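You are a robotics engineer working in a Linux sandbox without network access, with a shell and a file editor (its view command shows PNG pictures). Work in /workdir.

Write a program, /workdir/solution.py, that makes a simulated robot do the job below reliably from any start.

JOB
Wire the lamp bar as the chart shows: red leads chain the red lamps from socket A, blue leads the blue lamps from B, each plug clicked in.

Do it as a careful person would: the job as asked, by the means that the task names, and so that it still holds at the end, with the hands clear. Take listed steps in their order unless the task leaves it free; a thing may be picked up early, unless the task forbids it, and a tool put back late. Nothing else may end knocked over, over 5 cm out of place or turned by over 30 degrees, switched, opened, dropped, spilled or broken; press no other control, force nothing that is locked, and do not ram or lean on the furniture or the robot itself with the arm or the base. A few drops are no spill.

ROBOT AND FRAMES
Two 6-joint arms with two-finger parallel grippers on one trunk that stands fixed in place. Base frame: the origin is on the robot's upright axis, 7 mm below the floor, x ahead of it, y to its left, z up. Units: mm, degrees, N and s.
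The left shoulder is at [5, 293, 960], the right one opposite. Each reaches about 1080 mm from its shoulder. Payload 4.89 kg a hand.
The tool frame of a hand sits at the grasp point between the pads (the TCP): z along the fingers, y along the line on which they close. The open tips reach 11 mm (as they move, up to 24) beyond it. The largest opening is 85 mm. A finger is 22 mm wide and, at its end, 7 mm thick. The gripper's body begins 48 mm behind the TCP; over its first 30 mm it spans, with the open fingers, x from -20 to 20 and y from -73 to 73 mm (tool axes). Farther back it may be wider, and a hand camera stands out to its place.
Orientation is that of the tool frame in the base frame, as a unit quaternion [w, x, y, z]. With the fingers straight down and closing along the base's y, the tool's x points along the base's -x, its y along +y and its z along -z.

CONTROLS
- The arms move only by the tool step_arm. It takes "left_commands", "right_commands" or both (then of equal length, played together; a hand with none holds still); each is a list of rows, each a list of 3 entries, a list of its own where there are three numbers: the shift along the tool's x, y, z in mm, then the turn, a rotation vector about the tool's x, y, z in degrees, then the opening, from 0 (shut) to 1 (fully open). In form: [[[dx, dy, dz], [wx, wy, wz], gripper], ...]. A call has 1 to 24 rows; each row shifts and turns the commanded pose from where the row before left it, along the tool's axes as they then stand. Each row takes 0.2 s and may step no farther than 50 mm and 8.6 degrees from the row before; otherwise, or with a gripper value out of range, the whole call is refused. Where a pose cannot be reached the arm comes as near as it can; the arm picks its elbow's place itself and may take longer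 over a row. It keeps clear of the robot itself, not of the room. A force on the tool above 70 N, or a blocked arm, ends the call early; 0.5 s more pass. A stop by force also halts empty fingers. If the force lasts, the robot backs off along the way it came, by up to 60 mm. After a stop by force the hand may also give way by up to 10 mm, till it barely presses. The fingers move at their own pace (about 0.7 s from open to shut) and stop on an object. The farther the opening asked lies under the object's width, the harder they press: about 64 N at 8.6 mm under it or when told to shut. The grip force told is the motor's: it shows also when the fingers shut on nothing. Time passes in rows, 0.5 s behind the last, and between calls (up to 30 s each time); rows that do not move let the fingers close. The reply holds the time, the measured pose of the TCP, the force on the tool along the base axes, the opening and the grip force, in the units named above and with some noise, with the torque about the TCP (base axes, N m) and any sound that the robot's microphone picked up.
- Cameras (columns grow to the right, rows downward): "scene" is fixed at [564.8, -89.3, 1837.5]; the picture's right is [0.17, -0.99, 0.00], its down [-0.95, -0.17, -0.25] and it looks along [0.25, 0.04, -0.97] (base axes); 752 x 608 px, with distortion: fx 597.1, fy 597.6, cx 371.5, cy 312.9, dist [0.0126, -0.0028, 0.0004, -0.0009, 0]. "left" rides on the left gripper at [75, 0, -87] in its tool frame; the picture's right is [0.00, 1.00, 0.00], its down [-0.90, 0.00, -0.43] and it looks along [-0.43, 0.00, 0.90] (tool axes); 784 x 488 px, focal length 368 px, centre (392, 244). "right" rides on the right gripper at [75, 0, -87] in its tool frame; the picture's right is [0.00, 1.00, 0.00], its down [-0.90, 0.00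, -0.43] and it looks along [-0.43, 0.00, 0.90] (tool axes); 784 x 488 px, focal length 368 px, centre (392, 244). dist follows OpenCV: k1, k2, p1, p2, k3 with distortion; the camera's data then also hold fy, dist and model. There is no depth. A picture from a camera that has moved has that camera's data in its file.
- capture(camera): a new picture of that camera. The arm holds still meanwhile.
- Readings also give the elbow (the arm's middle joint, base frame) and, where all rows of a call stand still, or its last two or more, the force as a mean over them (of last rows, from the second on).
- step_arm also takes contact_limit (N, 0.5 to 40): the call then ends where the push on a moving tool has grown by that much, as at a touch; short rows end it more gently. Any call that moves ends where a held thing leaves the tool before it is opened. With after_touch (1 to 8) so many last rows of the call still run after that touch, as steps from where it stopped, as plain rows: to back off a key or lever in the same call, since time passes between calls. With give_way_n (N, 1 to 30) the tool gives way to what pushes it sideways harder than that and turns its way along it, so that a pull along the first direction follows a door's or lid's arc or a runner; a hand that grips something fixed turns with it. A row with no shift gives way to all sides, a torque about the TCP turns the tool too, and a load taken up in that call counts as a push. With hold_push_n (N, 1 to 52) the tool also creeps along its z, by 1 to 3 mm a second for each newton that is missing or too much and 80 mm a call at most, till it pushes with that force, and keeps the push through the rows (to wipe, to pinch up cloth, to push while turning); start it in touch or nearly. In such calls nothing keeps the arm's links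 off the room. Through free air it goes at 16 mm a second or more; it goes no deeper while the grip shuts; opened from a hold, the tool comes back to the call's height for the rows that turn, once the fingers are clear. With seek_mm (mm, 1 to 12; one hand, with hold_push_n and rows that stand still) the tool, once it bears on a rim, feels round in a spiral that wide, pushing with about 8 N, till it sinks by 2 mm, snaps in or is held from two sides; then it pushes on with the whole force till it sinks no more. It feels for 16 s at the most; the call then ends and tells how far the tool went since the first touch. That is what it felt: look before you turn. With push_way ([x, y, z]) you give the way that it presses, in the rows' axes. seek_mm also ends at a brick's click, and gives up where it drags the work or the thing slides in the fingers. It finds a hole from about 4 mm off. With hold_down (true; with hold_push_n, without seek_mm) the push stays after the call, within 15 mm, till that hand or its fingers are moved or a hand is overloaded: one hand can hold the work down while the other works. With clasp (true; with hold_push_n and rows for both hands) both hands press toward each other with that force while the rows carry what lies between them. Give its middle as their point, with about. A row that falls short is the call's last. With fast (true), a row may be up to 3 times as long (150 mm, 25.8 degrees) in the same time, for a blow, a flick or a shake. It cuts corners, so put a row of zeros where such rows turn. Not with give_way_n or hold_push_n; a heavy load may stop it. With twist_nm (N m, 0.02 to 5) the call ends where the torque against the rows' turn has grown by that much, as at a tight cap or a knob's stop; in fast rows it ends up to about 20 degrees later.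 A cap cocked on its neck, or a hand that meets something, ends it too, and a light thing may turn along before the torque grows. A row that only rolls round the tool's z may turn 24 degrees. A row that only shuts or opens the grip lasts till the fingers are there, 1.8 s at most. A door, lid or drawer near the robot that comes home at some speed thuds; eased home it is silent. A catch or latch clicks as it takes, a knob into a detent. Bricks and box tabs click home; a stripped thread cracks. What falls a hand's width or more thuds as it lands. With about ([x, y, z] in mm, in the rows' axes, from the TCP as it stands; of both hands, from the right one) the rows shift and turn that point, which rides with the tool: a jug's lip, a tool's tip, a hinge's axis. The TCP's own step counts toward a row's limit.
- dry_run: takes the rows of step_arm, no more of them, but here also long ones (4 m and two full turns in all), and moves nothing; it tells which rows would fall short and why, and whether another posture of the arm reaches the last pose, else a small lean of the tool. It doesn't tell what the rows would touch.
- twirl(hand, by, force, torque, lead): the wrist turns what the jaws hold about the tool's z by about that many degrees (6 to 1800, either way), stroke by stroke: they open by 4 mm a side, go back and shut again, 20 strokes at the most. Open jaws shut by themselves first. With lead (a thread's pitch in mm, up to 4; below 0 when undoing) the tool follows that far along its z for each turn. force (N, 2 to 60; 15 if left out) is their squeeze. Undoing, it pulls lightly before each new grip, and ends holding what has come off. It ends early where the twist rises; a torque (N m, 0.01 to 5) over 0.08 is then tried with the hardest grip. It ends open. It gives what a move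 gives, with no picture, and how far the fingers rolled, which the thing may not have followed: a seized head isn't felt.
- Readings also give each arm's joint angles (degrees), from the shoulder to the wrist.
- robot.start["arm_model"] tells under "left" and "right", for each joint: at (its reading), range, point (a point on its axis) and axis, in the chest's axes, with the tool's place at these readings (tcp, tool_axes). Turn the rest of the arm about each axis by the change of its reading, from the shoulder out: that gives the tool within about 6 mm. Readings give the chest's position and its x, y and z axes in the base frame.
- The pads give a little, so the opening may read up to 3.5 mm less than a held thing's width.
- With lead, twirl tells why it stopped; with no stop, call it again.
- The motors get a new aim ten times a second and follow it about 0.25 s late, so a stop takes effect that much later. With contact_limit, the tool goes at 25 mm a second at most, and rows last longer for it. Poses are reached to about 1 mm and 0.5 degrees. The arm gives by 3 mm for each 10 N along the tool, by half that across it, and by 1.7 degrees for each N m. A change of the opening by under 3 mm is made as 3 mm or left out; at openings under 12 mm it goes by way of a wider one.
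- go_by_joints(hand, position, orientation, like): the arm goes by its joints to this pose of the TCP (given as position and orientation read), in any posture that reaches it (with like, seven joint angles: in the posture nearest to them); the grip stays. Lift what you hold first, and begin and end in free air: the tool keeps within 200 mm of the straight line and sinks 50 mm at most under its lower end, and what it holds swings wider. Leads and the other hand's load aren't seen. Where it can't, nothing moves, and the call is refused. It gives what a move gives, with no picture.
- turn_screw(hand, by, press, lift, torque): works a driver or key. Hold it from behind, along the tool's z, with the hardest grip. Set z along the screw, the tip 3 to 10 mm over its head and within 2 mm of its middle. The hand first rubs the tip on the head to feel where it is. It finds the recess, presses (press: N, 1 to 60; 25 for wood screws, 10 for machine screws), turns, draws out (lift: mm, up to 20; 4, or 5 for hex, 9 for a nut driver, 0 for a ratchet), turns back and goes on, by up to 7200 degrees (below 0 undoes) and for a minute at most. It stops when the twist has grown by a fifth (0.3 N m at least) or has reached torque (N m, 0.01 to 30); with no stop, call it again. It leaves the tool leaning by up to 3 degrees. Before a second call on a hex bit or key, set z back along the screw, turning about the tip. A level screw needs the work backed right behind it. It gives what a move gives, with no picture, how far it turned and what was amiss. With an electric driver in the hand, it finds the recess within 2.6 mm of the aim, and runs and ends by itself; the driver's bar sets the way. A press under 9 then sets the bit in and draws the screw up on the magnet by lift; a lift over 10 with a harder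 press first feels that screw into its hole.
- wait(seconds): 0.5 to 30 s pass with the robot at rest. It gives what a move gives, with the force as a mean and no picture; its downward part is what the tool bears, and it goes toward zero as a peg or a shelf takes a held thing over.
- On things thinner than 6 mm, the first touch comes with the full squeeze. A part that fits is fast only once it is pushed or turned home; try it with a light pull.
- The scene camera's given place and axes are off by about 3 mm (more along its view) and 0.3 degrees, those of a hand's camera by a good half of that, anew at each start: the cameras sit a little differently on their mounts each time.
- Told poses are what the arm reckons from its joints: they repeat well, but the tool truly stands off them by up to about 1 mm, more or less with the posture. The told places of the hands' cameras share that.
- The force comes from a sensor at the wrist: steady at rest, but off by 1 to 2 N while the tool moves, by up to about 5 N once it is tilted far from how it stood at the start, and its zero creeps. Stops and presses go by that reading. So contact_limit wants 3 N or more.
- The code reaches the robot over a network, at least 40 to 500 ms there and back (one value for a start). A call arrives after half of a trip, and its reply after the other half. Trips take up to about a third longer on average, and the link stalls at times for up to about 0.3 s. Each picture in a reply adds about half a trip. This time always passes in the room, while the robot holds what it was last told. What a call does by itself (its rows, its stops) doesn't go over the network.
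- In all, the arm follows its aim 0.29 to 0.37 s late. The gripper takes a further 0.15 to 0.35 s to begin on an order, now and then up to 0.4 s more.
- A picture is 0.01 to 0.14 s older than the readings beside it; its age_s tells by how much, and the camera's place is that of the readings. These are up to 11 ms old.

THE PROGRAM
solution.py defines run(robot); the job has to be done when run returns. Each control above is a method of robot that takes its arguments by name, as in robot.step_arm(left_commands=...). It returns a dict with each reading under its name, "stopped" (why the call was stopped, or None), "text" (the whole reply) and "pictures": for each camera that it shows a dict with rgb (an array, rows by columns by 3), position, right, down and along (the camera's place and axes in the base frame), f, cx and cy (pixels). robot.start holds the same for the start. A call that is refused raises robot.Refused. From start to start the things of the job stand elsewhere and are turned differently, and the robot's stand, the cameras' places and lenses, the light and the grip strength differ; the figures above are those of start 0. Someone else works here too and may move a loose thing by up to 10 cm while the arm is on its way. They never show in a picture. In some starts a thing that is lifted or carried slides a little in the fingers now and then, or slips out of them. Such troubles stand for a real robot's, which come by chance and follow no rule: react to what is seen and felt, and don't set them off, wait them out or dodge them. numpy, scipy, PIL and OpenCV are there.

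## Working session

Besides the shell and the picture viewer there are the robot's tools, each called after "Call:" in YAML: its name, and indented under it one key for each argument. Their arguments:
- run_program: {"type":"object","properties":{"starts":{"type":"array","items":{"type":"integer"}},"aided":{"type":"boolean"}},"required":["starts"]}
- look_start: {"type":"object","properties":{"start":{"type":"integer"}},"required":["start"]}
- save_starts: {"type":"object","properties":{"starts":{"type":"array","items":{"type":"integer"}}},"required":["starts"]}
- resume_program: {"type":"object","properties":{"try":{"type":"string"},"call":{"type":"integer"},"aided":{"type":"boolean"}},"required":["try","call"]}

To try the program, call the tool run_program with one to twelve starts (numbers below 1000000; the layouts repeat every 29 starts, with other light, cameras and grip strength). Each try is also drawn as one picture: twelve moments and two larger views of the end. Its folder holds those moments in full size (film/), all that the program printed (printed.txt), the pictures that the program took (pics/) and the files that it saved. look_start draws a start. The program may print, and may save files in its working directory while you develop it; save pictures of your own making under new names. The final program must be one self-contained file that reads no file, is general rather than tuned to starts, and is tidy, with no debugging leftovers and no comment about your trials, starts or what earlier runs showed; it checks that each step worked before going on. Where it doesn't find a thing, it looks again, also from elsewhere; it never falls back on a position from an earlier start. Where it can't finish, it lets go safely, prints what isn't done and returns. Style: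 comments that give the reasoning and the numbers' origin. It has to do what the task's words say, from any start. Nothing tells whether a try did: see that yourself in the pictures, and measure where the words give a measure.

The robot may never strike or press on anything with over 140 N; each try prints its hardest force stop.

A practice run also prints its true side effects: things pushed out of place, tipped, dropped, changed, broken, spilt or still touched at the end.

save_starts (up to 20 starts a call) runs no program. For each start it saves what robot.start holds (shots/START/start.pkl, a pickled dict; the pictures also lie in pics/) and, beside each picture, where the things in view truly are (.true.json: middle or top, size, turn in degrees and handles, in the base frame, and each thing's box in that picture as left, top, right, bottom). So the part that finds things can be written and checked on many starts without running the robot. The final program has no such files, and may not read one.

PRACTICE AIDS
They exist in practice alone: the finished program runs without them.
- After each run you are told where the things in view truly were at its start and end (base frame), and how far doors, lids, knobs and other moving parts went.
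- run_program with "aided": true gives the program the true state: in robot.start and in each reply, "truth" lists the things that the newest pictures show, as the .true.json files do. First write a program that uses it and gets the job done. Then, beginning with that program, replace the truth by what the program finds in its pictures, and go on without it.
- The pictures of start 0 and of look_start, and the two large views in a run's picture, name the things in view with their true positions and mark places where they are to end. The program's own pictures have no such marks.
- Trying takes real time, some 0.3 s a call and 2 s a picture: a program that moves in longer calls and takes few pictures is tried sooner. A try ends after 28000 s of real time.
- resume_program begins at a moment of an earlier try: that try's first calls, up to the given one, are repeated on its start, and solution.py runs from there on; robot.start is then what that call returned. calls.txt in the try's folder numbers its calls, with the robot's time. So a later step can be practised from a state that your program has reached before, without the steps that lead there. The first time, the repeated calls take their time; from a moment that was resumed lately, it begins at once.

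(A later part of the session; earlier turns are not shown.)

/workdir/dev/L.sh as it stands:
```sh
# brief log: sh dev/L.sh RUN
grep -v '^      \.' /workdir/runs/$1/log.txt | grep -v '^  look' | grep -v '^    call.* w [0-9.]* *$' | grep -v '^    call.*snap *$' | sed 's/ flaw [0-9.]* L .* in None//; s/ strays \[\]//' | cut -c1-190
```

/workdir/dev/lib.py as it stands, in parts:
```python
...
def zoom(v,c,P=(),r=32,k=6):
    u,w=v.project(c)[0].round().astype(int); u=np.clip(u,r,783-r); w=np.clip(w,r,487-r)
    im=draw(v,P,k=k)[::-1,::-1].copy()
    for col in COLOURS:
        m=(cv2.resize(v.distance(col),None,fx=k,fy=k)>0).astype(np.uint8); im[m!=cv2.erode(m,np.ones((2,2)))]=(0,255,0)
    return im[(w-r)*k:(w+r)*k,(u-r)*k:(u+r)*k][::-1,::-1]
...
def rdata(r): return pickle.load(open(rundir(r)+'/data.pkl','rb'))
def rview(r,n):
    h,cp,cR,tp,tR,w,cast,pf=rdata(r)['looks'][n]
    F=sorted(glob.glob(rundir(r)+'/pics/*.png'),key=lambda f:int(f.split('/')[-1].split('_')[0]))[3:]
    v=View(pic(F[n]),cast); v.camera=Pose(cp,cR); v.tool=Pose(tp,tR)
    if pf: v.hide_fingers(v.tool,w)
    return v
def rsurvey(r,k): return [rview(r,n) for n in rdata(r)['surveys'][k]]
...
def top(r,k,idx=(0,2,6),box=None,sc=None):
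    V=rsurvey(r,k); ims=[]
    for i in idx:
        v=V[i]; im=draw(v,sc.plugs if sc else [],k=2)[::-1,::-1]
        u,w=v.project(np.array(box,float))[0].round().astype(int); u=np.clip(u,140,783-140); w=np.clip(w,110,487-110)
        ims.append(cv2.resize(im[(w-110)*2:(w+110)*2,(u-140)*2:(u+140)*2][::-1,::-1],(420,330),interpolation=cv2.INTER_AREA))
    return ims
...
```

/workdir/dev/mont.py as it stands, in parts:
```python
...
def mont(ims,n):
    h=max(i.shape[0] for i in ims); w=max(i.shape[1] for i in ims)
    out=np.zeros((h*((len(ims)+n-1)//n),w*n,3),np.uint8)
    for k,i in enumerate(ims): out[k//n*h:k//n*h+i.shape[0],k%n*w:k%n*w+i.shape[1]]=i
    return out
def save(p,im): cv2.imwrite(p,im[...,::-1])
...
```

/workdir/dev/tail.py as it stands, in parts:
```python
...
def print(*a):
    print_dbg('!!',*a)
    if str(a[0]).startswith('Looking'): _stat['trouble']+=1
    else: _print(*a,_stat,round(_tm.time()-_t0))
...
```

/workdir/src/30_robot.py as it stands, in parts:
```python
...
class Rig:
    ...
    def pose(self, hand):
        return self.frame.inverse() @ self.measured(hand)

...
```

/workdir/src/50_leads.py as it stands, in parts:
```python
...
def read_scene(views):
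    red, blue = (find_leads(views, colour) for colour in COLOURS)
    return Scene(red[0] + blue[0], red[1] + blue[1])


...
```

Call:
run_program:
  starts: [7,8,9,10,11,12,13,14,15,16,17,18]

```text
start 7: the program ran to its end; ended at 670 s after 404 calls; force stops 0; side effects: none; picture: runs/012_start7/film.png
truly, at the start (base frame, mm): red plug lead middle [681.0, 375.0, 737.0]; red barrel plug middle [763.0, 376.0, 741.0], turned -110.0 degrees; red barrel plug middle [764.0, 330.0, 741.0], turned -117.0 degrees; red plug lead middle [739.0, 62.0, 738.0]; red barrel plug middle [823.0, 113.0, 741.0], turned -73.0 degrees; red barrel plug middle [824.0, 43.0, 741.0], turned -76.0 degrees; red plug lead middle [685.0, -163.0, 738.0]; red barrel plug middle [759.0, -96.0, 741.0], turned -79.0 degrees; red barrel plug middle [780.0, -214.0, 741.0], turned -99.0 degrees; blue plug lead middle [639.0, 279.0, 738.0]; blue barrel plug middle [736.0, 277.0, 741.0], turned -119.0 degrees; blue barrel plug middle [683.0, 185.0, 741.0], turned -137.0 degrees; blue plug lead middle [736.0, -55.0, 738.0]; blue barrel plug middle [817.0, -22.0, 741.0], turned -82.0 degrees; blue barrel plug middle [827.0, -87.0, 741.0], turned -82.0 degrees; blue plug lead middle [718.0, -159.0, 738.0]
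truly, at the end (base frame, mm): red plug lead middle [774.0, 314.0, 797.0]; red barrel plug middle [827.0, 350.0, 770.0], turned -86.0 degrees; red barrel plug middle [835.0, 246.0, 771.0], turned -87.0 degrees; red plug lead middle [766.0, 124.0, 756.0]; red barrel plug middle [839.0, 203.0, 770.0], turned -85.0 degrees; red barrel plug middle [850.0, 56.0, 770.0], turned -87.0 degrees; red plug lead middle [779.0, -66.0, 760.0]; red barrel plug middle [853.0, 14.0, 770.0], turned -86.0 degrees; red barrel plug middle [863.0, -134.0, 770.0], turned -86.0 degrees; blue plug lead middle [758.0, 224.0, 759.0]; blue barrel plug middle [831.0, 308.0, 770.0], turned -86.0 degrees; blue barrel plug middle [842.0, 151.0, 770.0], turned -86.0 degrees; blue plug lead middle [772.0, 35.0, 758.0]; blue barrel plug middle [845.0, 108.0, 770.0], turned -85.0 degrees; blue barrel plug middle [857.0, -39.0, 770.0], turned -86.0 degrees; blue plug lead middle [786.0, -165.0, 763.0]
All six leads are wired and clicked in. {'seat': 12, 'slide': 2, 'trouble': 0, 'extra': 1} 785

start 8: the program ran to its end; ended at 710 s after 424 calls; force stops 0; side effects: none; picture: runs/012_start8/film.png
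truly, at the start (base frame, mm): red plug lead middle [658.0, 297.0, 734.0]; red barrel plug middle [764.0, 260.0, 738.0], turned -113.0 degrees; red barrel plug middle [652.0, 205.0, 738.0], turned -164.0 degrees; red plug lead middle [700.0, -48.0, 734.0]; red barrel plug middle [773.0, 14.0, 738.0], turned -60.0 degrees; red barrel plug middle [792.0, -63.0, 738.0], turned -81.0 degrees; red plug lead middle [674.0, -184.0, 734.0]; red barrel plug middle [764.0, -209.0, 738.0], turned -126.0 degrees; red barrel plug middle [725.0, -262.0, 738.0], turned -126.0 degrees; blue plug lead middle [698.0, 126.0, 734.0]; blue barrel plug middle [782.0, 182.0, 738.0], turned -77.0 degrees; blue barrel plug middle [785.0, 77.0, 738.0], turned -97.0 degrees; blue plug lead middle [691.0, -68.0, 736.0]; blue barrel plug middle [772.0, -107.0, 739.0], turned -139.0 degrees; blue barrel plug middle [743.0, -140.0, 738.0], turned -131.0 degrees; blue plug lead middle [608.0, -318.0, 734.0]
truly, at the end (base frame, mm): red plug lead middle [752.0, 199.0, 755.0]; red barrel plug middle [840.0, 250.0, 767.0], turned -94.0 degrees; red barrel plug middle [833.0, 146.0, 767.0], turned -94.0 degrees; red plug lead middle [745.0, 36.0, 756.0]; red barrel plug middle [829.0, 103.0, 767.0], turned -94.0 degrees; red barrel plug middle [819.0, -44.0, 767.0], turned -94.0 degrees; red plug lead middle [731.0, -153.0, 759.0]; red barrel plug middle [816.0, -86.0, 767.0], turned -94.0 degrees; red barrel plug middle [805.0, -233.0, 767.0], turned -94.0 degrees; blue plug lead middle [754.0, 135.0, 754.0]; blue barrel plug middle [837.0, 208.0, 767.0], turned -94.0 degrees; blue barrel plug middle [826.0, 51.0, 767.0], turned -94.0 degrees; blue plug lead middle [738.0, -61.0, 757.0];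 blue barrel plug middle [823.0, 9.0, 767.0], turned -94.0 degrees; blue barrel plug middle [812.0, -139.0, 767.0], turned -95.0 degrees; blue plug lead middle [725.0, -250.0, 755.0]
All six leads are wired and clicked in. {'seat': 13, 'slide': 2, 'trouble': 1, 'extra': 0} 792

start 9: the program ran to its end; ended at 650 s after 374 calls; force stops 0; side effects: none; picture: runs/012_start9/film.png
truly, at the start (base frame, mm): red plug lead middle [722.0, 274.0, 737.0]; red barrel plug middle [776.0, 193.0, 745.0], turned -176.0 degrees; red barrel plug middle [695.0, 186.0, 745.0], turned -169.0 degrees; red plug lead middle [668.0, -70.0, 741.0]; red barrel plug middle [750.0, -38.0, 745.0], turned -93.0 degrees; red barrel plug middle [759.0, -106.0, 745.0], turned -92.0 degrees; red plug lead middle [680.0, -281.0, 741.0]; red barrel plug middle [765.0, -245.0, 745.0], turned -87.0 degrees; red barrel plug middle [768.0, -311.0, 745.0], turned -87.0 degrees; blue plug lead middle [741.0, 45.0, 741.0]; blue barrel plug middle [810.0, 93.0, 745.0], turned -67.0 degrees; blue barrel plug middle [836.0, 39.0, 745.0], turned -98.0 degrees; blue plug lead middle [679.0, -149.0, 741.0]; blue barrel plug middle [781.0, -156.0, 745.0], turned -103.0 degrees; blue barrel plug middle [734.0, -214.0, 745.0], turned -113.0 degrees; blue plug lead middle [625.0, -319.0, 743.0]
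truly, at the end (base frame, mm): red plug lead middle [787.0, 138.0, 761.0]; red barrel plug middle [875.0, 185.0, 774.0], turned -95.0 degrees; red barrel plug middle [867.0, 81.0, 774.0], turned -95.0 degrees; red plug lead middle [778.0, -28.0, 761.0]; red barrel plug middle [863.0, 39.0, 774.0], turned -95.0 degrees; red barrel plug middle [850.0, -109.0, 774.0], turned -95.0 degrees; red plug lead middle [762.0, -217.0, 763.0]; red barrel plug middle [847.0, -150.0, 774.0], turned -95.0 degrees; red barrel plug middle [834.0, -298.0, 774.0], turned -95.0 degrees; blue plug lead middle [788.0, 70.0, 760.0]; blue barrel plug middle [872.0, 143.0, 774.0], turned -95.0 degrees; blue barrel plug middle [858.0, -14.0, 774.0], turned -95.0 degrees; blue plug lead middle [769.0, -122.0, 762.0]; blue barrel plug middle [855.0, -56.0, 774.0], turned -94.0 degrees; blue barrel plug middle [842.0, -203.0, 774.0], turned -95.0 degrees; blue plug lead middle [752.0, -313.0, 764.0]
All six leads are wired and clicked in. {'seat': 12, 'slide': 0, 'trouble': 0, 'extra': 2} 737

start 10: the program ran to its end; ended at 630 s after 376 calls; force stops 0; side effects: none; picture: runs/012_start10/film.png
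truly, at the start (base frame, mm): red plug lead middle [588.0, 279.0, 737.0]; red barrel plug middle [685.0, 273.0, 742.0], turned -95.0 degrees; red barrel plug middle [649.0, 226.0, 742.0], turned -104.0 degrees; red plug lead middle [683.0, 82.0, 738.0]; red barrel plug middle [772.0, 33.0, 742.0], turned -133.0 degrees; red barrel plug middle [709.0, 7.0, 742.0], turned -153.0 degrees; red plug lead middle [600.0, -239.0, 738.0]; red barrel plug middle [647.0, -135.0, 742.0], turned -44.0 degrees; red barrel plug middle [699.0, -270.0, 742.0], turned -70.0 degrees; blue plug lead middle [689.0, 109.0, 740.0]; blue barrel plug middle [765.0, 174.0, 742.0], turned -69.0 degrees; blue barrel plug middle [779.0, 85.0, 743.0], turned -76.0 degrees; blue plug lead middle [703.0, -201.0, 738.0]; blue barrel plug middle [783.0, -179.0, 742.0], turned -97.0 degrees; blue barrel plug middle [794.0, -207.0, 742.0], turned -75.0 degrees; blue plug lead middle [684.0, -383.0, 738.0]
truly, at the end (base frame, mm): red plug lead middle [720.0, 198.0, 755.0]; red barrel plug middle [802.0, 249.0, 771.0], turned -89.0 degrees; red barrel plug middle [804.0, 144.0, 771.0], turned -89.0 degrees; red plug lead middle [727.0, 24.0, 759.0]; red barrel plug middle [805.0, 102.0, 771.0], turned -88.0 degrees; red barrel plug middle [806.0, -45.0, 771.0], turned -91.0 degrees; red plug lead middle [730.0, -162.0, 758.0]; red barrel plug middle [808.0, -88.0, 771.0], turned -88.0 degrees; red barrel plug middle [811.0, -236.0, 771.0], turned -90.0 degrees; blue plug lead middle [727.0, 130.0, 758.0]; blue barrel plug middle [803.0, 207.0, 771.0], turned -89.0 degrees; blue barrel plug middle [806.0, 49.0, 771.0], turned -89.0 degrees; blue plug lead middle [728.0, -72.0, 761.0]; blue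 barrel plug middle [806.0, 7.0, 771.0], turned -89.0 degrees; blue barrel plug middle [809.0, -141.0, 771.0], turned -89.0 degrees; blue plug lead middle [731.0, -258.0, 760.0]
All six leads are wired and clicked in. {'seat': 12, 'slide': 1, 'trouble': 0, 'extra': 0} 734

start 11: the program ran to its end; ended at 673 s after 369 calls; force stops 0; side effects: none; picture: runs/012_start11/film.png
truly, at the start (base frame, mm): red plug lead middle [672.0, 98.0, 742.0]; red barrel plug middle [731.0, 179.0, 746.0], turned -62.0 degrees; red barrel plug middle [773.0, 78.0, 746.0], turned -80.0 degrees; red plug lead middle [655.0, -100.0, 742.0]; red barrel plug middle [745.0, -42.0, 746.0], turned -75.0 degrees; red barrel plug middle [732.0, -164.0, 746.0], turned -104.0 degrees; red plug lead middle [629.0, -308.0, 742.0]; red barrel plug middle [726.0, -298.0, 746.0], turned -104.0 degrees; red barrel plug middle [697.0, -353.0, 746.0], turned -82.0 degrees; blue plug lead middle [604.0, 32.0, 741.0]; blue barrel plug middle [704.0, 21.0, 746.0], turned -114.0 degrees; blue barrel plug middle [658.0, -28.0, 746.0], turned -93.0 degrees; blue plug lead middle [694.0, -219.0, 742.0]; blue barrel plug middle [795.0, -220.0, 746.0], turned -96.0 degrees; blue barrel plug middle [756.0, -270.0, 746.0], turned -100.0 degrees; blue plug lead middle [610.0, -429.0, 742.0]
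truly, at the end (base frame, mm): red plug lead middle [745.0, 93.0, 761.0]; red barrel plug middle [832.0, 142.0, 774.0], turned -93.0 degrees; red barrel plug middle [826.0, 37.0, 775.0], turned -93.0 degrees; red plug lead middle [741.0, -74.0, 760.0]; red barrel plug middle [824.0, -5.0, 775.0], turned -93.0 degrees; red barrel plug middle [816.0, -152.0, 775.0], turned -93.0 degrees; red plug lead middle [731.0, -261.0, 763.0]; red barrel plug middle [813.0, -194.0, 775.0], turned -93.0 degrees; red barrel plug middle [805.0, -342.0, 775.0], turned -94.0 degrees; blue plug lead middle [747.0, 27.0, 764.0]; blue barrel plug middle [829.0, 100.0, 775.0], turned -93.0 degrees; blue barrel plug middle [821.0, -57.0, 775.0], turned -93.0 degrees; blue plug lead middle [735.0, -169.0, 762.0]; blue barrel plug middle [819.0, -100.0, 775.0], turned -92.0 degrees; blue barrel plug middle [811.0, -247.0, 775.0], turned -94.0 degrees; blue plug lead middle [725.0, -356.0, 764.0]
All six leads are wired and clicked in. {'seat': 12, 'slide': 0, 'trouble': 0, 'extra': 1} 747

start 12: the program ran to its end; ended at 854 s after 406 calls; force stops 0; side effects: none; picture: runs/012_start12/film.png
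truly, at the start (base frame, mm): red plug lead middle [618.0, 215.0, 747.0]; red barrel plug middle [679.0, 274.0, 751.0], turned -78.0 degrees; red barrel plug middle [714.0, 226.0, 751.0], turned -60.0 degrees; red plug lead middle [658.0, 44.0, 747.0]; red barrel plug middle [749.0, 61.0, 751.0], turned -100.0 degrees; red barrel plug middle [737.0, -4.0, 751.0], turned -100.0 degrees; red plug lead middle [627.0, -184.0, 747.0]; red barrel plug middle [713.0, -181.0, 751.0], turned -107.0 degrees; red barrel plug middle [711.0, -219.0, 751.0], turned -103.0 degrees; blue plug lead middle [598.0, 89.0, 747.0]; blue barrel plug middle [699.0, 96.0, 751.0], turned -102.0 degrees; blue barrel plug middle [663.0, 33.0, 751.0], turned -100.0 degrees; blue plug lead middle [659.0, -86.0, 747.0]; blue barrel plug middle [749.0, -86.0, 751.0], turned -111.0 degrees; blue barrel plug middle [737.0, -115.0, 751.0], turned -84.0 degrees; blue plug lead middle [625.0, -266.0, 747.0]
truly, at the end (base frame, mm): red plug lead middle [755.0, 222.0, 764.0]; red barrel plug middle [844.0, 263.0, 779.0], turned -97.0 degrees; red barrel plug middle [831.0, 159.0, 779.0], turned -97.0 degrees; red plug lead middle [739.0, 53.0, 766.0]; red barrel plug middle [826.0, 117.0, 779.0], turned -97.0 degrees; red barrel plug middle [808.0, -30.0, 779.0], turned -97.0 degrees; red plug lead middle [716.0, -136.0, 766.0]; red barrel plug middle [803.0, -72.0, 779.0], turned -96.0 degrees; red barrel plug middle [785.0, -219.0, 779.0], turned -97.0 degrees; blue plug lead middle [751.0, 152.0, 768.0]; blue barrel plug middle [838.0, 221.0, 779.0], turned -96.0 degrees; blue barrel plug middle [819.0, 65.0, 779.0], turned -97.0 degrees; blue plug lead middle [727.0, -42.0, 764.0]; blue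 barrel plug middle [815.0, 22.0, 779.0], turned -96.0 degrees; blue barrel plug middle [797.0, -124.0, 779.0], turned -97.0 degrees; blue plug lead middle [704.0, -231.0, 767.0]
All six leads are wired and clicked in. {'seat': 12, 'slide': 2, 'trouble': 0, 'extra': 0} 873

start 13: the program ran to its end; ended at 719 s after 399 calls; force stops 0; side effects: none; picture: runs/012_start13/film.png
truly, at the start (base frame, mm): red plug lead middle [720.0, 272.0, 739.0]; red barrel plug middle [786.0, 338.0, 742.0], turned -72.0 degrees; red barrel plug middle [808.0, 282.0, 742.0], turned -57.0 degrees; red plug lead middle [647.0, 95.0, 739.0]; red barrel plug middle [756.0, 96.0, 742.0], turned -111.0 degrees; red barrel plug middle [674.0, -4.0, 743.0], turned -137.0 degrees; red plug lead middle [649.0, -186.0, 739.0]; red barrel plug middle [723.0, -130.0, 742.0], turned -74.0 degrees; red barrel plug middle [742.0, -194.0, 742.0], turned -74.0 degrees; blue plug lead middle [658.0, 209.0, 739.0]; blue barrel plug middle [742.0, 169.0, 742.0], turned -134.0 degrees; blue barrel plug middle [714.0, 153.0, 742.0], turned -105.0 degrees; blue plug lead middle [661.0, 6.0, 740.0]; blue barrel plug middle [762.0, 5.0, 742.0], turned -116.0 degrees; blue barrel plug middle [722.0, -43.0, 742.0], turned -91.0 degrees; blue plug lead middle [569.0, -176.0, 736.0]
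truly, at the end (base frame, mm): red plug lead middle [794.0, 269.0, 813.0]; red barrel plug middle [828.0, 299.0, 772.0], turned -92.0 degrees; red barrel plug middle [824.0, 194.0, 772.0], turned -93.0 degrees; red plug lead middle [740.0, 81.0, 760.0]; red barrel plug middle [822.0, 152.0, 771.0], turned -92.0 degrees; red barrel plug middle [816.0, 4.0, 772.0], turned -93.0 degrees; red plug lead middle [732.0, -109.0, 759.0]; red barrel plug middle [814.0, -38.0, 771.0], turned -91.0 degrees; red barrel plug middle [809.0, -186.0, 771.0], turned -93.0 degrees; blue plug lead middle [745.0, 182.0, 763.0]; blue barrel plug middle [826.0, 257.0, 771.0], turned -92.0 degrees; blue barrel plug middle [820.0, 99.0, 771.0], turned -92.0 degrees; blue plug lead middle [737.0, -15.0, 757.0]; blue barrel plug middle [818.0, 57.0, 771.0], turned -92.0 degrees; blue barrel plug middle [812.0, -91.0, 771.0], turned -92.0 degrees; blue plug lead middle [728.0, -204.0, 761.0]
All six leads are wired and clicked in. {'seat': 12, 'slide': 1, 'trouble': 0, 'extra': 1} 838

start 14: the program ran to its end; ended at 666 s after 351 calls; force stops 0; side effects: none; picture: runs/012_start14/film.png
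truly, at the start (base frame, mm): red plug lead middle [705.0, 315.0, 744.0]; red barrel plug middle [780.0, 373.0, 748.0], turned -80.0 degrees; red barrel plug middle [800.0, 278.0, 748.0], turned -89.0 degrees; red plug lead middle [709.0, 97.0, 744.0]; red barrel plug middle [798.0, 121.0, 748.0], turned -95.0 degrees; red barrel plug middle [793.0, 56.0, 748.0], turned -95.0 degrees; red plug lead middle [712.0, -127.0, 744.0]; red barrel plug middle [778.0, -84.0, 748.0], turned -94.0 degrees; red barrel plug middle [806.0, -114.0, 748.0], turned -61.0 degrees; blue plug lead middle [672.0, 165.0, 746.0]; blue barrel plug middle [743.0, 226.0, 748.0], turned -79.0 degrees; blue barrel plug middle [760.0, 169.0, 748.0], turned -57.0 degrees; blue plug lead middle [685.0, -43.0, 744.0]; blue barrel plug middle [763.0, -14.0, 748.0], turned -78.0 degrees; blue barrel plug middle [777.0, -43.0, 748.0], turned -78.0 degrees; blue plug lead middle [680.0, -212.0, 744.0]
truly, at the end (base frame, mm): red plug lead middle [747.0, 302.0, 763.0]; red barrel plug middle [831.0, 354.0, 777.0], turned -90.0 degrees; red barrel plug middle [831.0, 249.0, 777.0], turned -90.0 degrees; red plug lead middle [752.0, 132.0, 766.0]; red barrel plug middle [831.0, 207.0, 777.0], turned -90.0 degrees; red barrel plug middle [831.0, 59.0, 777.0], turned -90.0 degrees; red plug lead middle [752.0, -59.0, 767.0]; red barrel plug middle [831.0, 16.0, 777.0], turned -90.0 degrees; red barrel plug middle [832.0, -131.0, 777.0], turned -90.0 degrees; blue plug lead middle [753.0, 231.0, 766.0]; blue barrel plug middle [831.0, 311.0, 777.0], turned -90.0 degrees; blue barrel plug middle [831.0, 154.0, 777.0], turned -90.0 degrees; blue plug lead middle [751.0, 38.0, 766.0]; blue barrel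 plug middle [831.0, 112.0, 777.0], turned -90.0 degrees; blue barrel plug middle [832.0, -36.0, 777.0], turned -90.0 degrees; blue plug lead middle [752.0, -155.0, 768.0]
All six leads are wired and clicked in. {'seat': 12, 'slide': 0, 'trouble': 0, 'extra': 0} 705

start 15: the program ran to its end; ended at 759 s after 414 calls; force stops 0; side effects: none; picture: runs/012_start15/film.png
truly, at the start (base frame, mm): red plug lead middle [578.0, 283.0, 751.0]; red barrel plug middle [636.0, 383.0, 755.0], turned -63.0 degrees; red barrel plug middle [668.0, 238.0, 755.0], turned -61.0 degrees; red plug lead middle [639.0, 132.0, 752.0]; red barrel plug middle [718.0, 151.0, 755.0], turned -100.0 degrees; red barrel plug middle [730.0, 83.0, 755.0], turned -106.0 degrees; red plug lead middle [611.0, -168.0, 751.0]; red barrel plug middle [679.0, -103.0, 755.0], turned -47.0 degrees; red barrel plug middle [701.0, -169.0, 755.0], turned -71.0 degrees; blue plug lead middle [677.0, 319.0, 752.0]; blue barrel plug middle [745.0, 366.0, 755.0], turned -90.0 degrees; blue barrel plug middle [774.0, 317.0, 755.0], turned -72.0 degrees; blue plug lead middle [675.0, 1.0, 751.0]; blue barrel plug middle [760.0, 39.0, 755.0], turned -87.0 degrees; blue barrel plug middle [763.0, -27.0, 755.0], turned -87.0 degrees; blue plug lead middle [643.0, -284.0, 752.0]
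truly, at the end (base frame, mm): red plug lead middle [704.0, 339.0, 771.0]; red barrel plug middle [786.0, 391.0, 784.0], turned -88.0 degrees; red barrel plug middle [790.0, 287.0, 784.0], turned -88.0 degrees; red plug lead middle [714.0, 170.0, 773.0]; red barrel plug middle [790.0, 244.0, 784.0], turned -88.0 degrees; red barrel plug middle [797.0, 97.0, 784.0], turned -88.0 degrees; red plug lead middle [721.0, -22.0, 773.0]; red barrel plug middle [798.0, 54.0, 784.0], turned -87.0 degrees; red barrel plug middle [804.0, -93.0, 784.0], turned -88.0 degrees; blue plug lead middle [713.0, 267.0, 770.0]; blue barrel plug middle [787.0, 349.0, 784.0], turned -88.0 degrees; blue barrel plug middle [793.0, 192.0, 784.0], turned -89.0 degrees; blue plug lead middle [718.0, 72.0, 773.0]; blue barrel plug middle [794.0, 149.0, 784.0], turned -87.0 degrees; blue barrel plug middle [800.0, 2.0, 784.0], turned -88.0 degrees; blue plug lead middle [725.0, -118.0, 775.0]
All six leads are wired and clicked in. {'seat': 12, 'slide': 1, 'trouble': 0, 'extra': 5} 846

start 16: the program ran to its end; ended at 935 s after 475 calls; force stops 0; side effects: none; picture: runs/012_start16/film.png
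truly, at the start (base frame, mm): red plug lead middle [709.0, 236.0, 752.0]; red barrel plug middle [774.0, 286.0, 756.0], turned -74.0 degrees; red barrel plug middle [806.0, 234.0, 756.0], turned -97.0 degrees; red plug lead middle [698.0, 73.0, 752.0]; red barrel plug middle [788.0, 107.0, 756.0], turned -92.0 degrees; red barrel plug middle [781.0, 37.0, 756.0], turned -87.0 degrees; red plug lead middle [658.0, -97.0, 752.0]; red barrel plug middle [758.0, -109.0, 756.0], turned -118.0 degrees; red barrel plug middle [708.0, -169.0, 756.0], turned -114.0 degrees; blue plug lead middle [704.0, 156.0, 752.0]; blue barrel plug middle [761.0, 220.0, 756.0], turned -70.0 degrees; blue barrel plug middle [793.0, 181.0, 756.0], turned -51.0 degrees; blue plug lead middle [705.0, -40.0, 752.0]; blue barrel plug middle [796.0, -40.0, 756.0], turned -89.0 degrees; blue barrel plug middle [777.0, -93.0, 756.0], turned -109.0 degrees; blue plug lead middle [671.0, -282.0, 752.0]
truly, at the end (base frame, mm): red plug lead middle [820.0, 209.0, 776.0]; red barrel plug middle [874.0, 294.0, 785.0], turned -93.0 degrees; red barrel plug middle [863.0, 191.0, 785.0], turned -96.0 degrees; red plug lead middle [772.0, 84.0, 771.0]; red barrel plug middle [858.0, 149.0, 785.0], turned -96.0 degrees; red barrel plug middle [842.0, 2.0, 785.0], turned -97.0 degrees; red plug lead middle [750.0, -105.0, 774.0]; red barrel plug middle [837.0, -40.0, 785.0], turned -96.0 degrees; red barrel plug middle [820.0, -187.0, 785.0], turned -97.0 degrees; blue plug lead middle [783.0, 183.0, 773.0]; blue barrel plug middle [870.0, 253.0, 785.0], turned -96.0 degrees; blue barrel plug middle [852.0, 97.0, 785.0], turned -97.0 degrees; blue plug lead middle [760.0, -9.0, 773.0]; blue barrel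 plug middle [847.0, 55.0, 785.0], turned -96.0 degrees; blue barrel plug middle [831.0, -92.0, 785.0], turned -97.0 degrees; blue plug lead middle [738.0, -199.0, 775.0]
All six leads are wired and clicked in. {'seat': 12, 'slide': 5, 'trouble': 0, 'extra': 0} 1000

start 17: the program ran to its end; ended at 764 s after 429 calls; force stops 0; side effects: none; picture: runs/012_start17/film.png
truly, at the start (base frame, mm): red plug lead middle [696.0, 256.0, 736.0]; red barrel plug middle [744.0, 342.0, 740.0], turned -52.0 degrees; red barrel plug middle [800.0, 245.0, 740.0], turned -77.0 degrees; red plug lead middle [704.0, 58.0, 736.0]; red barrel plug middle [774.0, 89.0, 740.0], turned -103.0 degrees; red barrel plug middle [802.0, 48.0, 740.0], turned -79.0 degrees; red plug lead middle [686.0, -105.0, 736.0]; red barrel plug middle [781.0, -74.0, 740.0], turned -95.0 degrees; red barrel plug middle [760.0, -165.0, 740.0], turned -97.0 degrees; blue plug lead middle [724.0, 168.0, 736.0]; blue barrel plug middle [803.0, 191.0, 740.0], turned -99.0 degrees; blue barrel plug middle [817.0, 151.0, 740.0], turned -84.0 degrees; blue plug lead middle [742.0, -58.0, 738.0]; blue barrel plug middle [825.0, -22.0, 740.0], turned -87.0 degrees; blue barrel plug middle [827.0, -77.0, 740.0], turned -61.0 degrees; blue plug lead middle [731.0, -254.0, 736.0]
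truly, at the end (base frame, mm): red plug lead middle [761.0, 242.0, 757.0]; red barrel plug middle [841.0, 305.0, 769.0], turned -88.0 degrees; red barrel plug middle [845.0, 200.0, 769.0], turned -88.0 degrees; red plug lead middle [772.0, 79.0, 756.0]; red barrel plug middle [848.0, 158.0, 769.0], turned -88.0 degrees; red barrel plug middle [854.0, 10.0, 769.0], turned -88.0 degrees; red plug lead middle [779.0, -108.0, 756.0]; red barrel plug middle [855.0, -32.0, 769.0], turned -88.0 degrees; red barrel plug middle [861.0, -180.0, 768.0], turned -88.0 degrees; blue plug lead middle [793.0, 170.0, 792.0]; blue barrel plug middle [843.0, 262.0, 769.0], turned -87.0 degrees; blue barrel plug middle [850.0, 105.0, 769.0], turned -88.0 degrees; blue plug lead middle [775.0, -8.0, 757.0]; blue barrel plug middle [852.0, 63.0, 769.0], turned -87.0 degrees; blue barrel plug middle [857.0, -85.0, 768.0], turned -88.0 degrees; blue plug lead middle [782.0, -204.0, 758.0]
All six leads are wired and clicked in. {'seat': 12, 'slide': 3, 'trouble': 0, 'extra': 1} 853

start 18: the program ran to its end; ended at 721 s after 348 calls; force stops 0; side effects: none; picture: runs/012_start18/film.png
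truly, at the start (base frame, mm): red plug lead middle [703.0, 210.0, 738.0]; red barrel plug middle [786.0, 243.0, 741.0], turned -68.0 degrees; red barrel plug middle [789.0, 168.0, 741.0], turned -102.0 degrees; red plug lead middle [694.0, 18.0, 737.0]; red barrel plug middle [791.0, 33.0, 741.0], turned -120.0 degrees; red barrel plug middle [758.0, -24.0, 741.0], turned -120.0 degrees; red plug lead middle [690.0, -255.0, 738.0]; red barrel plug middle [775.0, -199.0, 741.0], turned -60.0 degrees; red barrel plug middle [766.0, -264.0, 741.0], turned -56.0 degrees; blue plug lead middle [608.0, 89.0, 737.0]; blue barrel plug middle [695.0, 110.0, 741.0], turned -111.0 degrees; blue barrel plug middle [685.0, 20.0, 741.0], turned -113.0 degrees; blue plug lead middle [698.0, -169.0, 737.0]; blue barrel plug middle [685.0, -77.0, 741.0], turned -11.0 degrees; blue barrel plug middle [779.0, -110.0, 741.0], turned -60.0 degrees; blue plug lead middle [716.0, -403.0, 737.0]
truly, at the end (base frame, mm): red plug lead middle [754.0, 208.0, 756.0]; red barrel plug middle [839.0, 254.0, 770.0], turned -92.0 degrees; red barrel plug middle [834.0, 149.0, 770.0], turned -92.0 degrees; red plug lead middle [753.0, 24.0, 756.0]; red barrel plug middle [832.0, 107.0, 770.0], turned -92.0 degrees; red barrel plug middle [826.0, -41.0, 770.0], turned -93.0 degrees; red plug lead middle [742.0, -151.0, 755.0]; red barrel plug middle [823.0, -83.0, 770.0], turned -92.0 degrees; red barrel plug middle [818.0, -231.0, 770.0], turned -92.0 degrees; blue plug lead middle [755.0, 135.0, 761.0]; blue barrel plug middle [837.0, 212.0, 770.0], turned -92.0 degrees; blue barrel plug middle [830.0, 54.0, 770.0], turned -93.0 degrees; blue plug lead middle [746.0, -60.0, 755.0]; blue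 barrel plug middle [828.0, 12.0, 770.0], turned -92.0 degrees; blue barrel plug middle [821.0, -136.0, 769.0], turned -93.0 degrees; blue plug lead middle [737.0, -248.0, 759.0]
All six leads are wired and clicked in. {'seat': 12, 'slide': 0, 'trouble': 0, 'extra': 0} 751
```

```bash
cd /workdir/dev; cat > S.sh <<'E'
# one line per move: sh S.sh RUN
sh /workdir/dev/L.sh $1 | grep '^SEAT\|^FREE\|^shift\|^cannot\|^!! [LSN]\|^SURVEY\|False\|^    call' | sed 's/ pit 0//; s/ \[[-0-9., ]*\] lean.*//; s/cannot seat/no/; s/stopped in row.*changed by as much.*/touch/; s/\.[0-9]\([],]\)/\1/g' | awk '/^SURVEY/{ if($4>8||$8<6) printf "S%s(%sv %sp %sl) ",$2,$4,$6,$8; else printf "S%s ",$2; next} /^no/{printf "%s; ",$0; next} /^shift/{printf "%s ",$0; next} {print}' | cut -c1-200
E
for s in 7 13 16 17; do echo; echo == $s; sh S.sh 012_start$s | grep -v '^    call' | grep 'goal A\|goal 1 IN\|goal B\|goal 2 IN\|!!'; done; echo; sh S.sh 012_start8 | grep -B3 '!!'; python3 - <<'E'
from lib import *
ims=[]
for k in (0,-1):
  for s in (7,13,16): ims+=top(f'012_start{s}',k,idx=(2,),box=(-90,-80,10))
save('/workdir/v/a.png',mont(ims,3))
E
```

```text
== 7
S0 SEAT red  [-80, -14, 7] yaw -31 goal 1 IN left 24
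S1 SEAT red  [-63, 12, 7] yaw 36 pit -4 goal A left 24
S11 SEAT blue [-171, -153, 7] yaw -52 goal 2 IN left 24
S12 no B grip; shift 9.5 [-134. -128.    2.] [240.  80.   0.] FREE blue [-70, -78, 7] yaw 36 goal B True
S13 no B grip; shift 7.0 [-138. -144.    4.] [240.  35.   0.] FREE blue [-101, -108, 7] yaw 44 goal B True
S14 SEAT blue [-107, -115, 7] yaw 48 goal B left 24

== 13
S0 SEAT red  [-33, -16, 7] yaw 35 goal 1 IN left 24
S1 SEAT red  [-58, 34, 7] yaw 30 pit -4 goal A left 24
S11 no B grip; SEAT blue [-123, -149, 7] yaw -13 goal 2 IN left 24
S12 no B grip; shift 9.2 [ -93. -134.    3.] [180.  80.   0.] FREE blue [-36, -130, 7] yaw 2 goal B True
S13 SEAT blue [-113, -108, 7] yaw 32 goal B left 24

== 16
S6 SEAT blue [-82, -123, 7] yaw 46 goal 2 IN left 24
S7 SEAT blue [-112, -91, 7] yaw 51 goal B left 22
S10 SEAT red  [-113, -20, 7] yaw 23 goal A left 24
S11 no 1 IN grip; shift 12.6 [-126.  -45.    1.] [100. 110.  35.] FREE red  [-39, -77, 7] yaw -40 goal 1 IN True
S12 no 1 IN grip; shift 12.4 [-131.    7.    4.] [240.  80.  35.] FREE red  [-61, 31, 7] yaw -2 pit -4 goal 1 IN True
S13 no 1 IN grip; shift 6.8 [-136.  -54.    4.] [260.  20.   0.] FREE red  [-104, 11, 7] yaw 43 goal 1 IN True
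S14 no 1 IN grip; shift 7.1 [-153.  -51.    7.] [280.  20.   0.] FREE red  [-114, 5, 7] yaw 54 pit -5 goal 1 IN True
S15 no 1 IN grip; shift 14.4 [-143.  -81.    3.] [40. 20.  0.] FREE red  [-122, 0, 7] yaw 69 goal 1 IN True
S16 SEAT red  [-138, 12, 7] yaw 76 goal 1 IN left 19

== 17
S8 no 3 OUT grip; SEAT blue [-58, -112, 7] yaw -12 goal B left 24
S9 no 3 OUT grip; no 2 IN grip; SEAT red  [-110, 41, 7] yaw 36 goal A left 24
S10 no 2 IN grip; no 3 OUT grip; no 1 IN grip; shift 8.0 [ -90. -130.    4.] [160.  80.   0.] FREE blue [-42, -148, 7] yaw -21 goal 2 IN True
S11 no 3 OUT grip; SEAT blue [-126, -137, 7] yaw -52 goal 2 IN left 24
S12 no 1 IN grip; no 3 OUT grip; shift 11.6 [-131.  -48.    1.] [120. 110. -35.] FREE red  [-41, -65, 7] yaw -10 goal 1 IN True
S13 SEAT red  [-107, -52, 7] yaw -43 goal 1 IN left 24

S11 SEAT red  [-118, -414, 7] yaw -33 goal 3 OUT right 24
S12 SEAT red  [-135, -471, 7] yaw -31 goal 5 IN right 24
    call 359 601.5 right [-142, -467, 34] F [0, 0, -0] w 23.7  touch
!! Looking again: the fingers met something 8 mm above the grip
```

View /workdir/v/a.png

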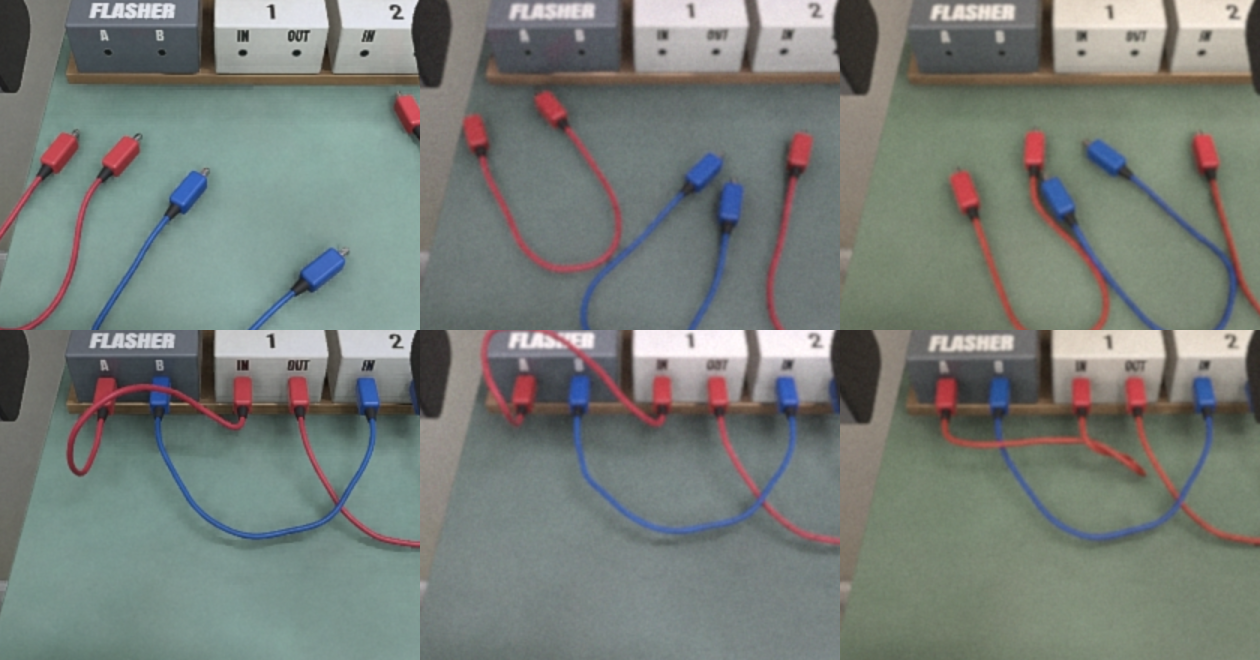

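```bash
cd /workdir/dev && python3 - <<'E'
from lib import *
ims=[]
for s,k in ((13,1),(13,2),(13,13),(7,1),(7,2),(7,14),(17,11),(17,13),(17,14)): ims+=top(f'012_start{s}',k,idx=(2,),box=(-80,-70,10))
save('/workdir/v/a.png',mont(ims,3))
E
grep -v '^      \.' ../runs/012_start13/log.txt | sed -n '/SURVEY 13/,$p' | cut -c1-170 | head -12
```

```text
SURVEY 13 views 8 plugs 12 leads 6 flaw 1.14 link 25 alt 999 strays []
SEAT blue [-113.7, -108.4, 7.0] yaw 32 pit 0 flaw 1.14 L 265 link 13 alt 999 in None goal B left 24 [-17.8, 0.0, 22.1] lean 24 h 44.0
    call 367 658.9 left [-148.4, -129.7, 79.9] F [-0.5, 1.5, 0.9] w 24.5   
  look 140
hover [ 0.2 -0.4 -0.1] [-3.3  0.4 -0.1] 0.12
    call 369 662.2 left [-128.2, -117.2, 29.3] F [0.0, 1.5, 0.5] w 24.5   
    call 370 663.6 left [-128.3, -117.2, 29.2] F [0.1, 1.2, 0.5] w 14.0   
    call 371 671.0 left [-45.7, -43.3, 57.7] F [-1.0, 1.2, -0.2] w 14.0   
  look 141
inhand [0.1 0.3 1.5] [ 0.2  0.6 -0.3] 0.14
    call 373 672.3 left [-45.5, -41.9, 57.9] F [-1.0, 1.1, -0.5] w 14.0   
    call 374 674.4 left [-39.8, -41.6, 58.0] F [-6.0, 0.9, 0.1] w 14.0   
```

View /workdir/v/a.png

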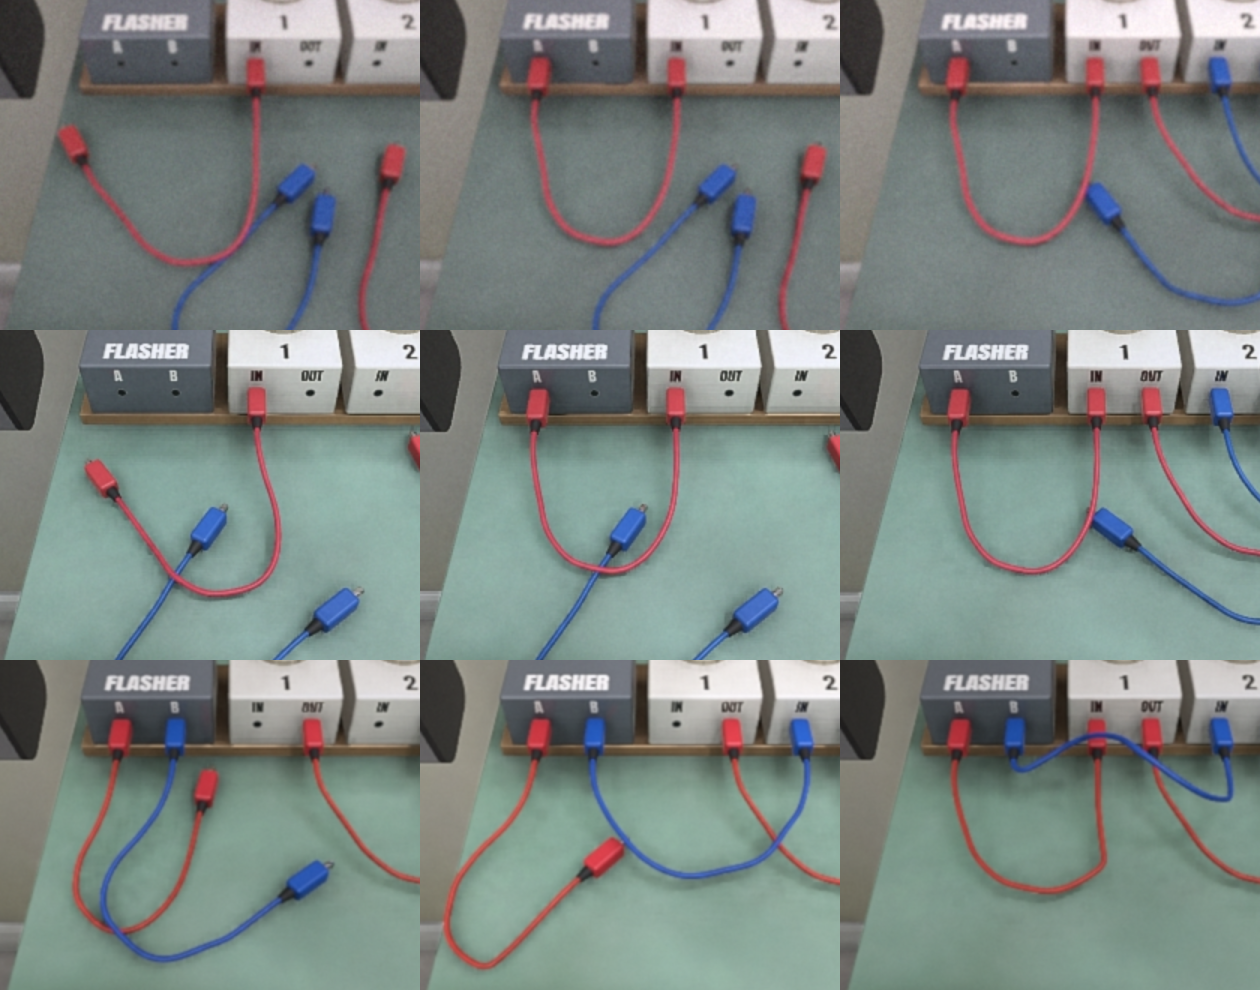

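```bash
cd /workdir/dev && grep -l 'left the tool' ../runs/*/printed.txt ../runs/*/log.txt; python3 - <<'E'
from lib import *
import re
num=lambda l:[float(x) for x in re.findall(r'-?\d+\.\d*',l)]
H=[];I=[];P=[]
for f in sorted(glob.glob('/workdir/runs/012_*/log.txt')):
    L=open(f).read().split('\n')
    for i,l in enumerate(L):
        if l.startswith('hover'): H.append(num(l))
        if l.startswith('inhand'):
            I.append(num(l)); a=I[-1]
            if np.hypot(a[0],a[2])>2.5 or abs(a[4])>3 or a[6]>.4: print(f[14:26],L[i-1],l,[q for q in L[i:i+12] if q.startswith('pressed')])
        if l.startswith('pressed'): P.append(num(l)); 
        if 'pressed' in l and 'False' in l: print(f,l)
np.set_printoptions(suppress=True,precision=2)
for A in (H,I,P): A=np.array(A); print(len(A),A.mean(0),A.std(0),A.min(0),A.max(0),sep='\n')
L=open('/workdir/runs/012_start8/log.txt').read().split('\n'); i=[k for k,l in enumerate(L) if 'call 359' in l][0]; print(*L[i-5:i+1],sep='\n'); n=int(L[i-2].split()[1])
print([l for l in L[i:] if l.startswith('SEAT')][0])
v=rview('012_start8',n)
save('/workdir/v/a.png',mont(top('012_start8',12,idx=(3,),box=(-130,-470,10))+[cv2.resize(zoom(v,[-135,-471,7],r=80,k=2),(420,330))]+top('012_start8',13,idx=(3,),box=(-130,-470,10)),3))
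E
```

```text
../runs/004_start0/printed.txt
012_start15/   look 99 inhand [ 3.  -0.1 -2.2] [ 0.6 -2.7 -0.7] 0.24 ['pressed 4 IN True 20.0 sunk 7.5 off [17.2  0.7 -2. ]']
012_start18/   look 87 inhand [ 0.2 -0.1 -0. ] [-0.1  3.1 -0.2] 0.07 ['pressed 4 IN True 20.0 sunk 6.5 off [14.2  0.3 -1. ]']
012_start7/l   look 123 inhand [ 0.   0.1 -0.7] [-0.  -3.3  0.5] 0.04 ['pressed 2 IN True 20.0 sunk 6.0 off [13.6 -0.3  0.3]']
145
[ 0.47  0.1  -0.04 -0.59  0.33 -0.11  0.1 ]
[0.42 0.35 0.05 2.22 0.15 0.51 0.03]
[-0.6  -0.8  -0.2  -6.   -0.2  -1.3   0.04]
[ 1.7   1.3  -0.    6.    0.9   1.2   0.23]
144
[ 0.34  0.08  0.2  -0.04  1.2   0.04  0.08]
[0.57 0.29 0.6  0.14 1.05 0.29 0.03]
[-0.9  -0.5  -2.2  -0.4  -3.3  -0.9   0.03]
[3.   1.1  1.5  0.6  3.1  0.8  0.24]
144
[28.76  7.26 14.49  0.06  0.1 ]
[7.64 1.43 1.05 0.38 0.36]
[20.   4.8 12.2 -0.9 -2. ]
[52.  13.  18.7  0.9  1.5]
      . blue [-14.9, -432.4, 36.9] yaw 1 pit -2 flaw 0.49 L 268 link 5 alt 999 in 4 OUT goal 4 OUT
SEAT red  [-135.3, -471.2, 7.0] yaw -31 pit 0 flaw 0.46 L 264 link 4 alt 999 in None goal 5 IN right 24 [-8.5, 0.0, 19.7] lean 10 h 39.0
    call 357 598.5 right [-150.9, -462.7, 79.8] F [0.3, -0.3, -0.3] w 23.7   
  look 134
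hover [ 0.9 -0.2 -0. ] [-1.   0.3 -0.2] 0.08
    call 359 601.5 right [-142.3, -467.4, 34.4] F [0.5, 0.1, -0.3] w 23.7  stopped in row 5 (right hand): the force on the tool changed by as much as was asked; the commanded pose now l 
SEAT red  [-165.0, -463.1, 7.0] yaw -74 pit 0 flaw 0.52 L 264 link 4 alt 999 in None goal 5 IN right 24 [-5.5, 0.0, 19.7] lean 10 h 39.0
```

View /workdir/v/a.png

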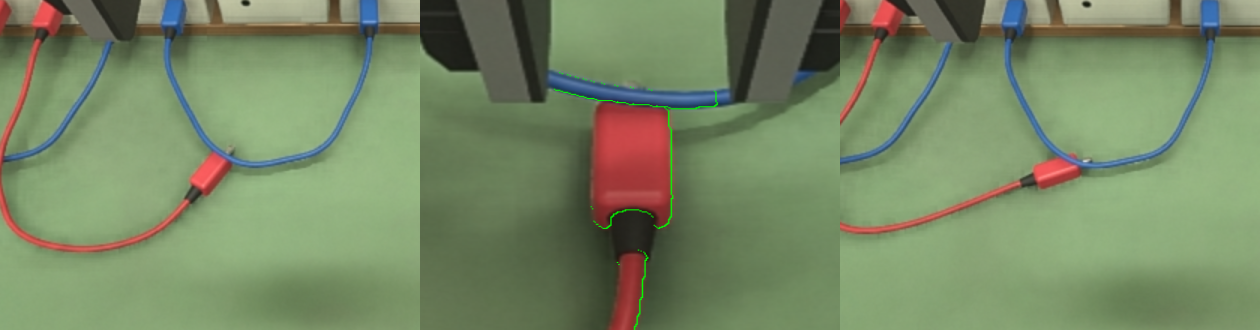

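```bash
cd /workdir/dev && for s in 7 9 11 13 15 17; do echo == $s; grep '^SURVEY' ../runs/012_start$s/log.txt | awk '$4>8||$8<6||$12>40||$10>1.3||$14<100' | cut -c1-130; done; cat > inc.py <<'E'
from lib import *
import sys
from multiprocessing import Pool
def one(a):
    r,k=a; V=rsurvey(r,k); sc=read_scene(V); bad=[p for p in sc.plugs if not p.traced]
    c=np.mean([p.pose.p for p in bad],axis=0) if bad else np.array([-80,-300,0]); c[0]=min(c[0],-90)
    return f'{r} {k} '+' | '.join(f'{p.colour} {p.pose.p.round()} flaw {p.flaw:.1f} L {len(p.cord)*6} {p.seen}' for p in bad),top(r,k,idx=(2 if c[1]>-290 else 3,),box=c,sc=sc)[0]
if __name__=='__main__':
    J=[]
    for d in sorted(glob.glob(f'/workdir/runs/{sys.argv[1]}_*')):
        r=d.split('/')[-1]; S=rdata(r)['surveys']
        J+=[(r,k) for k in range(len(S)-1) if len(S[k])==8 and len(S[k+1])>8]
    R=Pool(4).map(one,J[:12])
    for t,_ in R: print(t)
    save('/workdir/v/a.png',mont([i for _,i in R],3))
E
python3 inc.py 012
```

```text
== 7
SURVEY 9 views 14 plugs 12 leads 6 flaw 1.37 link 14 alt 999 strays []
== 9
SURVEY 1 views 8 plugs 12 leads 6 flaw 1.93 link 41 alt 999 strays []
SURVEY 2 views 14 plugs 12 leads 6 flaw 0.66 link 9 alt 999 strays []
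SURVEY 3 views 18 plugs 12 leads 6 flaw 0.62 link 9 alt 999 strays []
== 11
SURVEY 4 views 8 plugs 12 leads 6 flaw 1.34 link 18 alt 999 strays []
SURVEY 8 views 14 plugs 12 leads 6 flaw 0.66 link 15 alt 999 strays []
== 13
SURVEY 6 views 14 plugs 12 leads 6 flaw 0.76 link 16 alt 999 strays []
== 15
SURVEY 2 views 14 plugs 12 leads 6 flaw 0.7 link 14 alt 999 strays []
SURVEY 3 views 8 plugs 12 leads 6 flaw 1.63 link 28 alt 999 strays []
SURVEY 6 views 14 plugs 12 leads 6 flaw 0.67 link 16 alt 999 strays []
SURVEY 7 views 18 plugs 12 leads 6 flaw 1.36 link 18 alt 999 strays []
SURVEY 10 views 14 plugs 12 leads 6 flaw 1.48 link 22 alt 999 strays []
SURVEY 11 views 8 plugs 12 leads 6 flaw 1.36 link 15 alt 999 strays []
SURVEY 13 views 14 plugs 12 leads 6 flaw 1.33 link 16 alt 999 strays []
SURVEY 14 views 8 plugs 12 leads 6 flaw 1.31 link 15 alt 999 strays []
== 17
SURVEY 1 views 14 plugs 12 leads 6 flaw 0.52 link 9 alt 999 strays []
012_start11 7 blue [ -15. -432.   36.] flaw 0.5 L 264 True | blue [-127. -588.    7.] flaw 0.0 L 264 False
012_start13 5 red [-102. -432.    7.] flaw 0.5 L 264 True | red [ -81. -494.    7.] flaw 0.0 L 264 False
012_start15 1 blue [-117. -605.    7.] flaw 0.7 L 264 True | blue [-155. -596.    7.] flaw 0.0 L 264 False
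012_start15 5 red [-14.   0.  38.] flaw 0.5 L 264 True | red [-133. -152.    7.] flaw 0.0 L 264 False
012_start15 9 red [-14.   0.  38.] flaw 0.5 L 264 True | red [-134. -152.    7.] flaw 0.0 L 264 False
012_start15 12 red [-14.   0.  38.] flaw 0.5 L 264 True | red [-134. -152.    7.] flaw 0.0 L 264 False
012_start17 0 red [-115. -466.    7.] flaw 0.6 L 264 True | red [ -91. -375.    7.] flaw 0.0 L 264 False
012_start7 8 red [-117. -439.    7.] flaw 0.5 L 264 True | red [-104. -557.    7.] flaw 0.0 L 264 False
012_start9 1 blue [ -81. -348.    7.] flaw 0.5 L 264 True | blue [-124. -411.    7.] flaw 0.0 L 264 False
```

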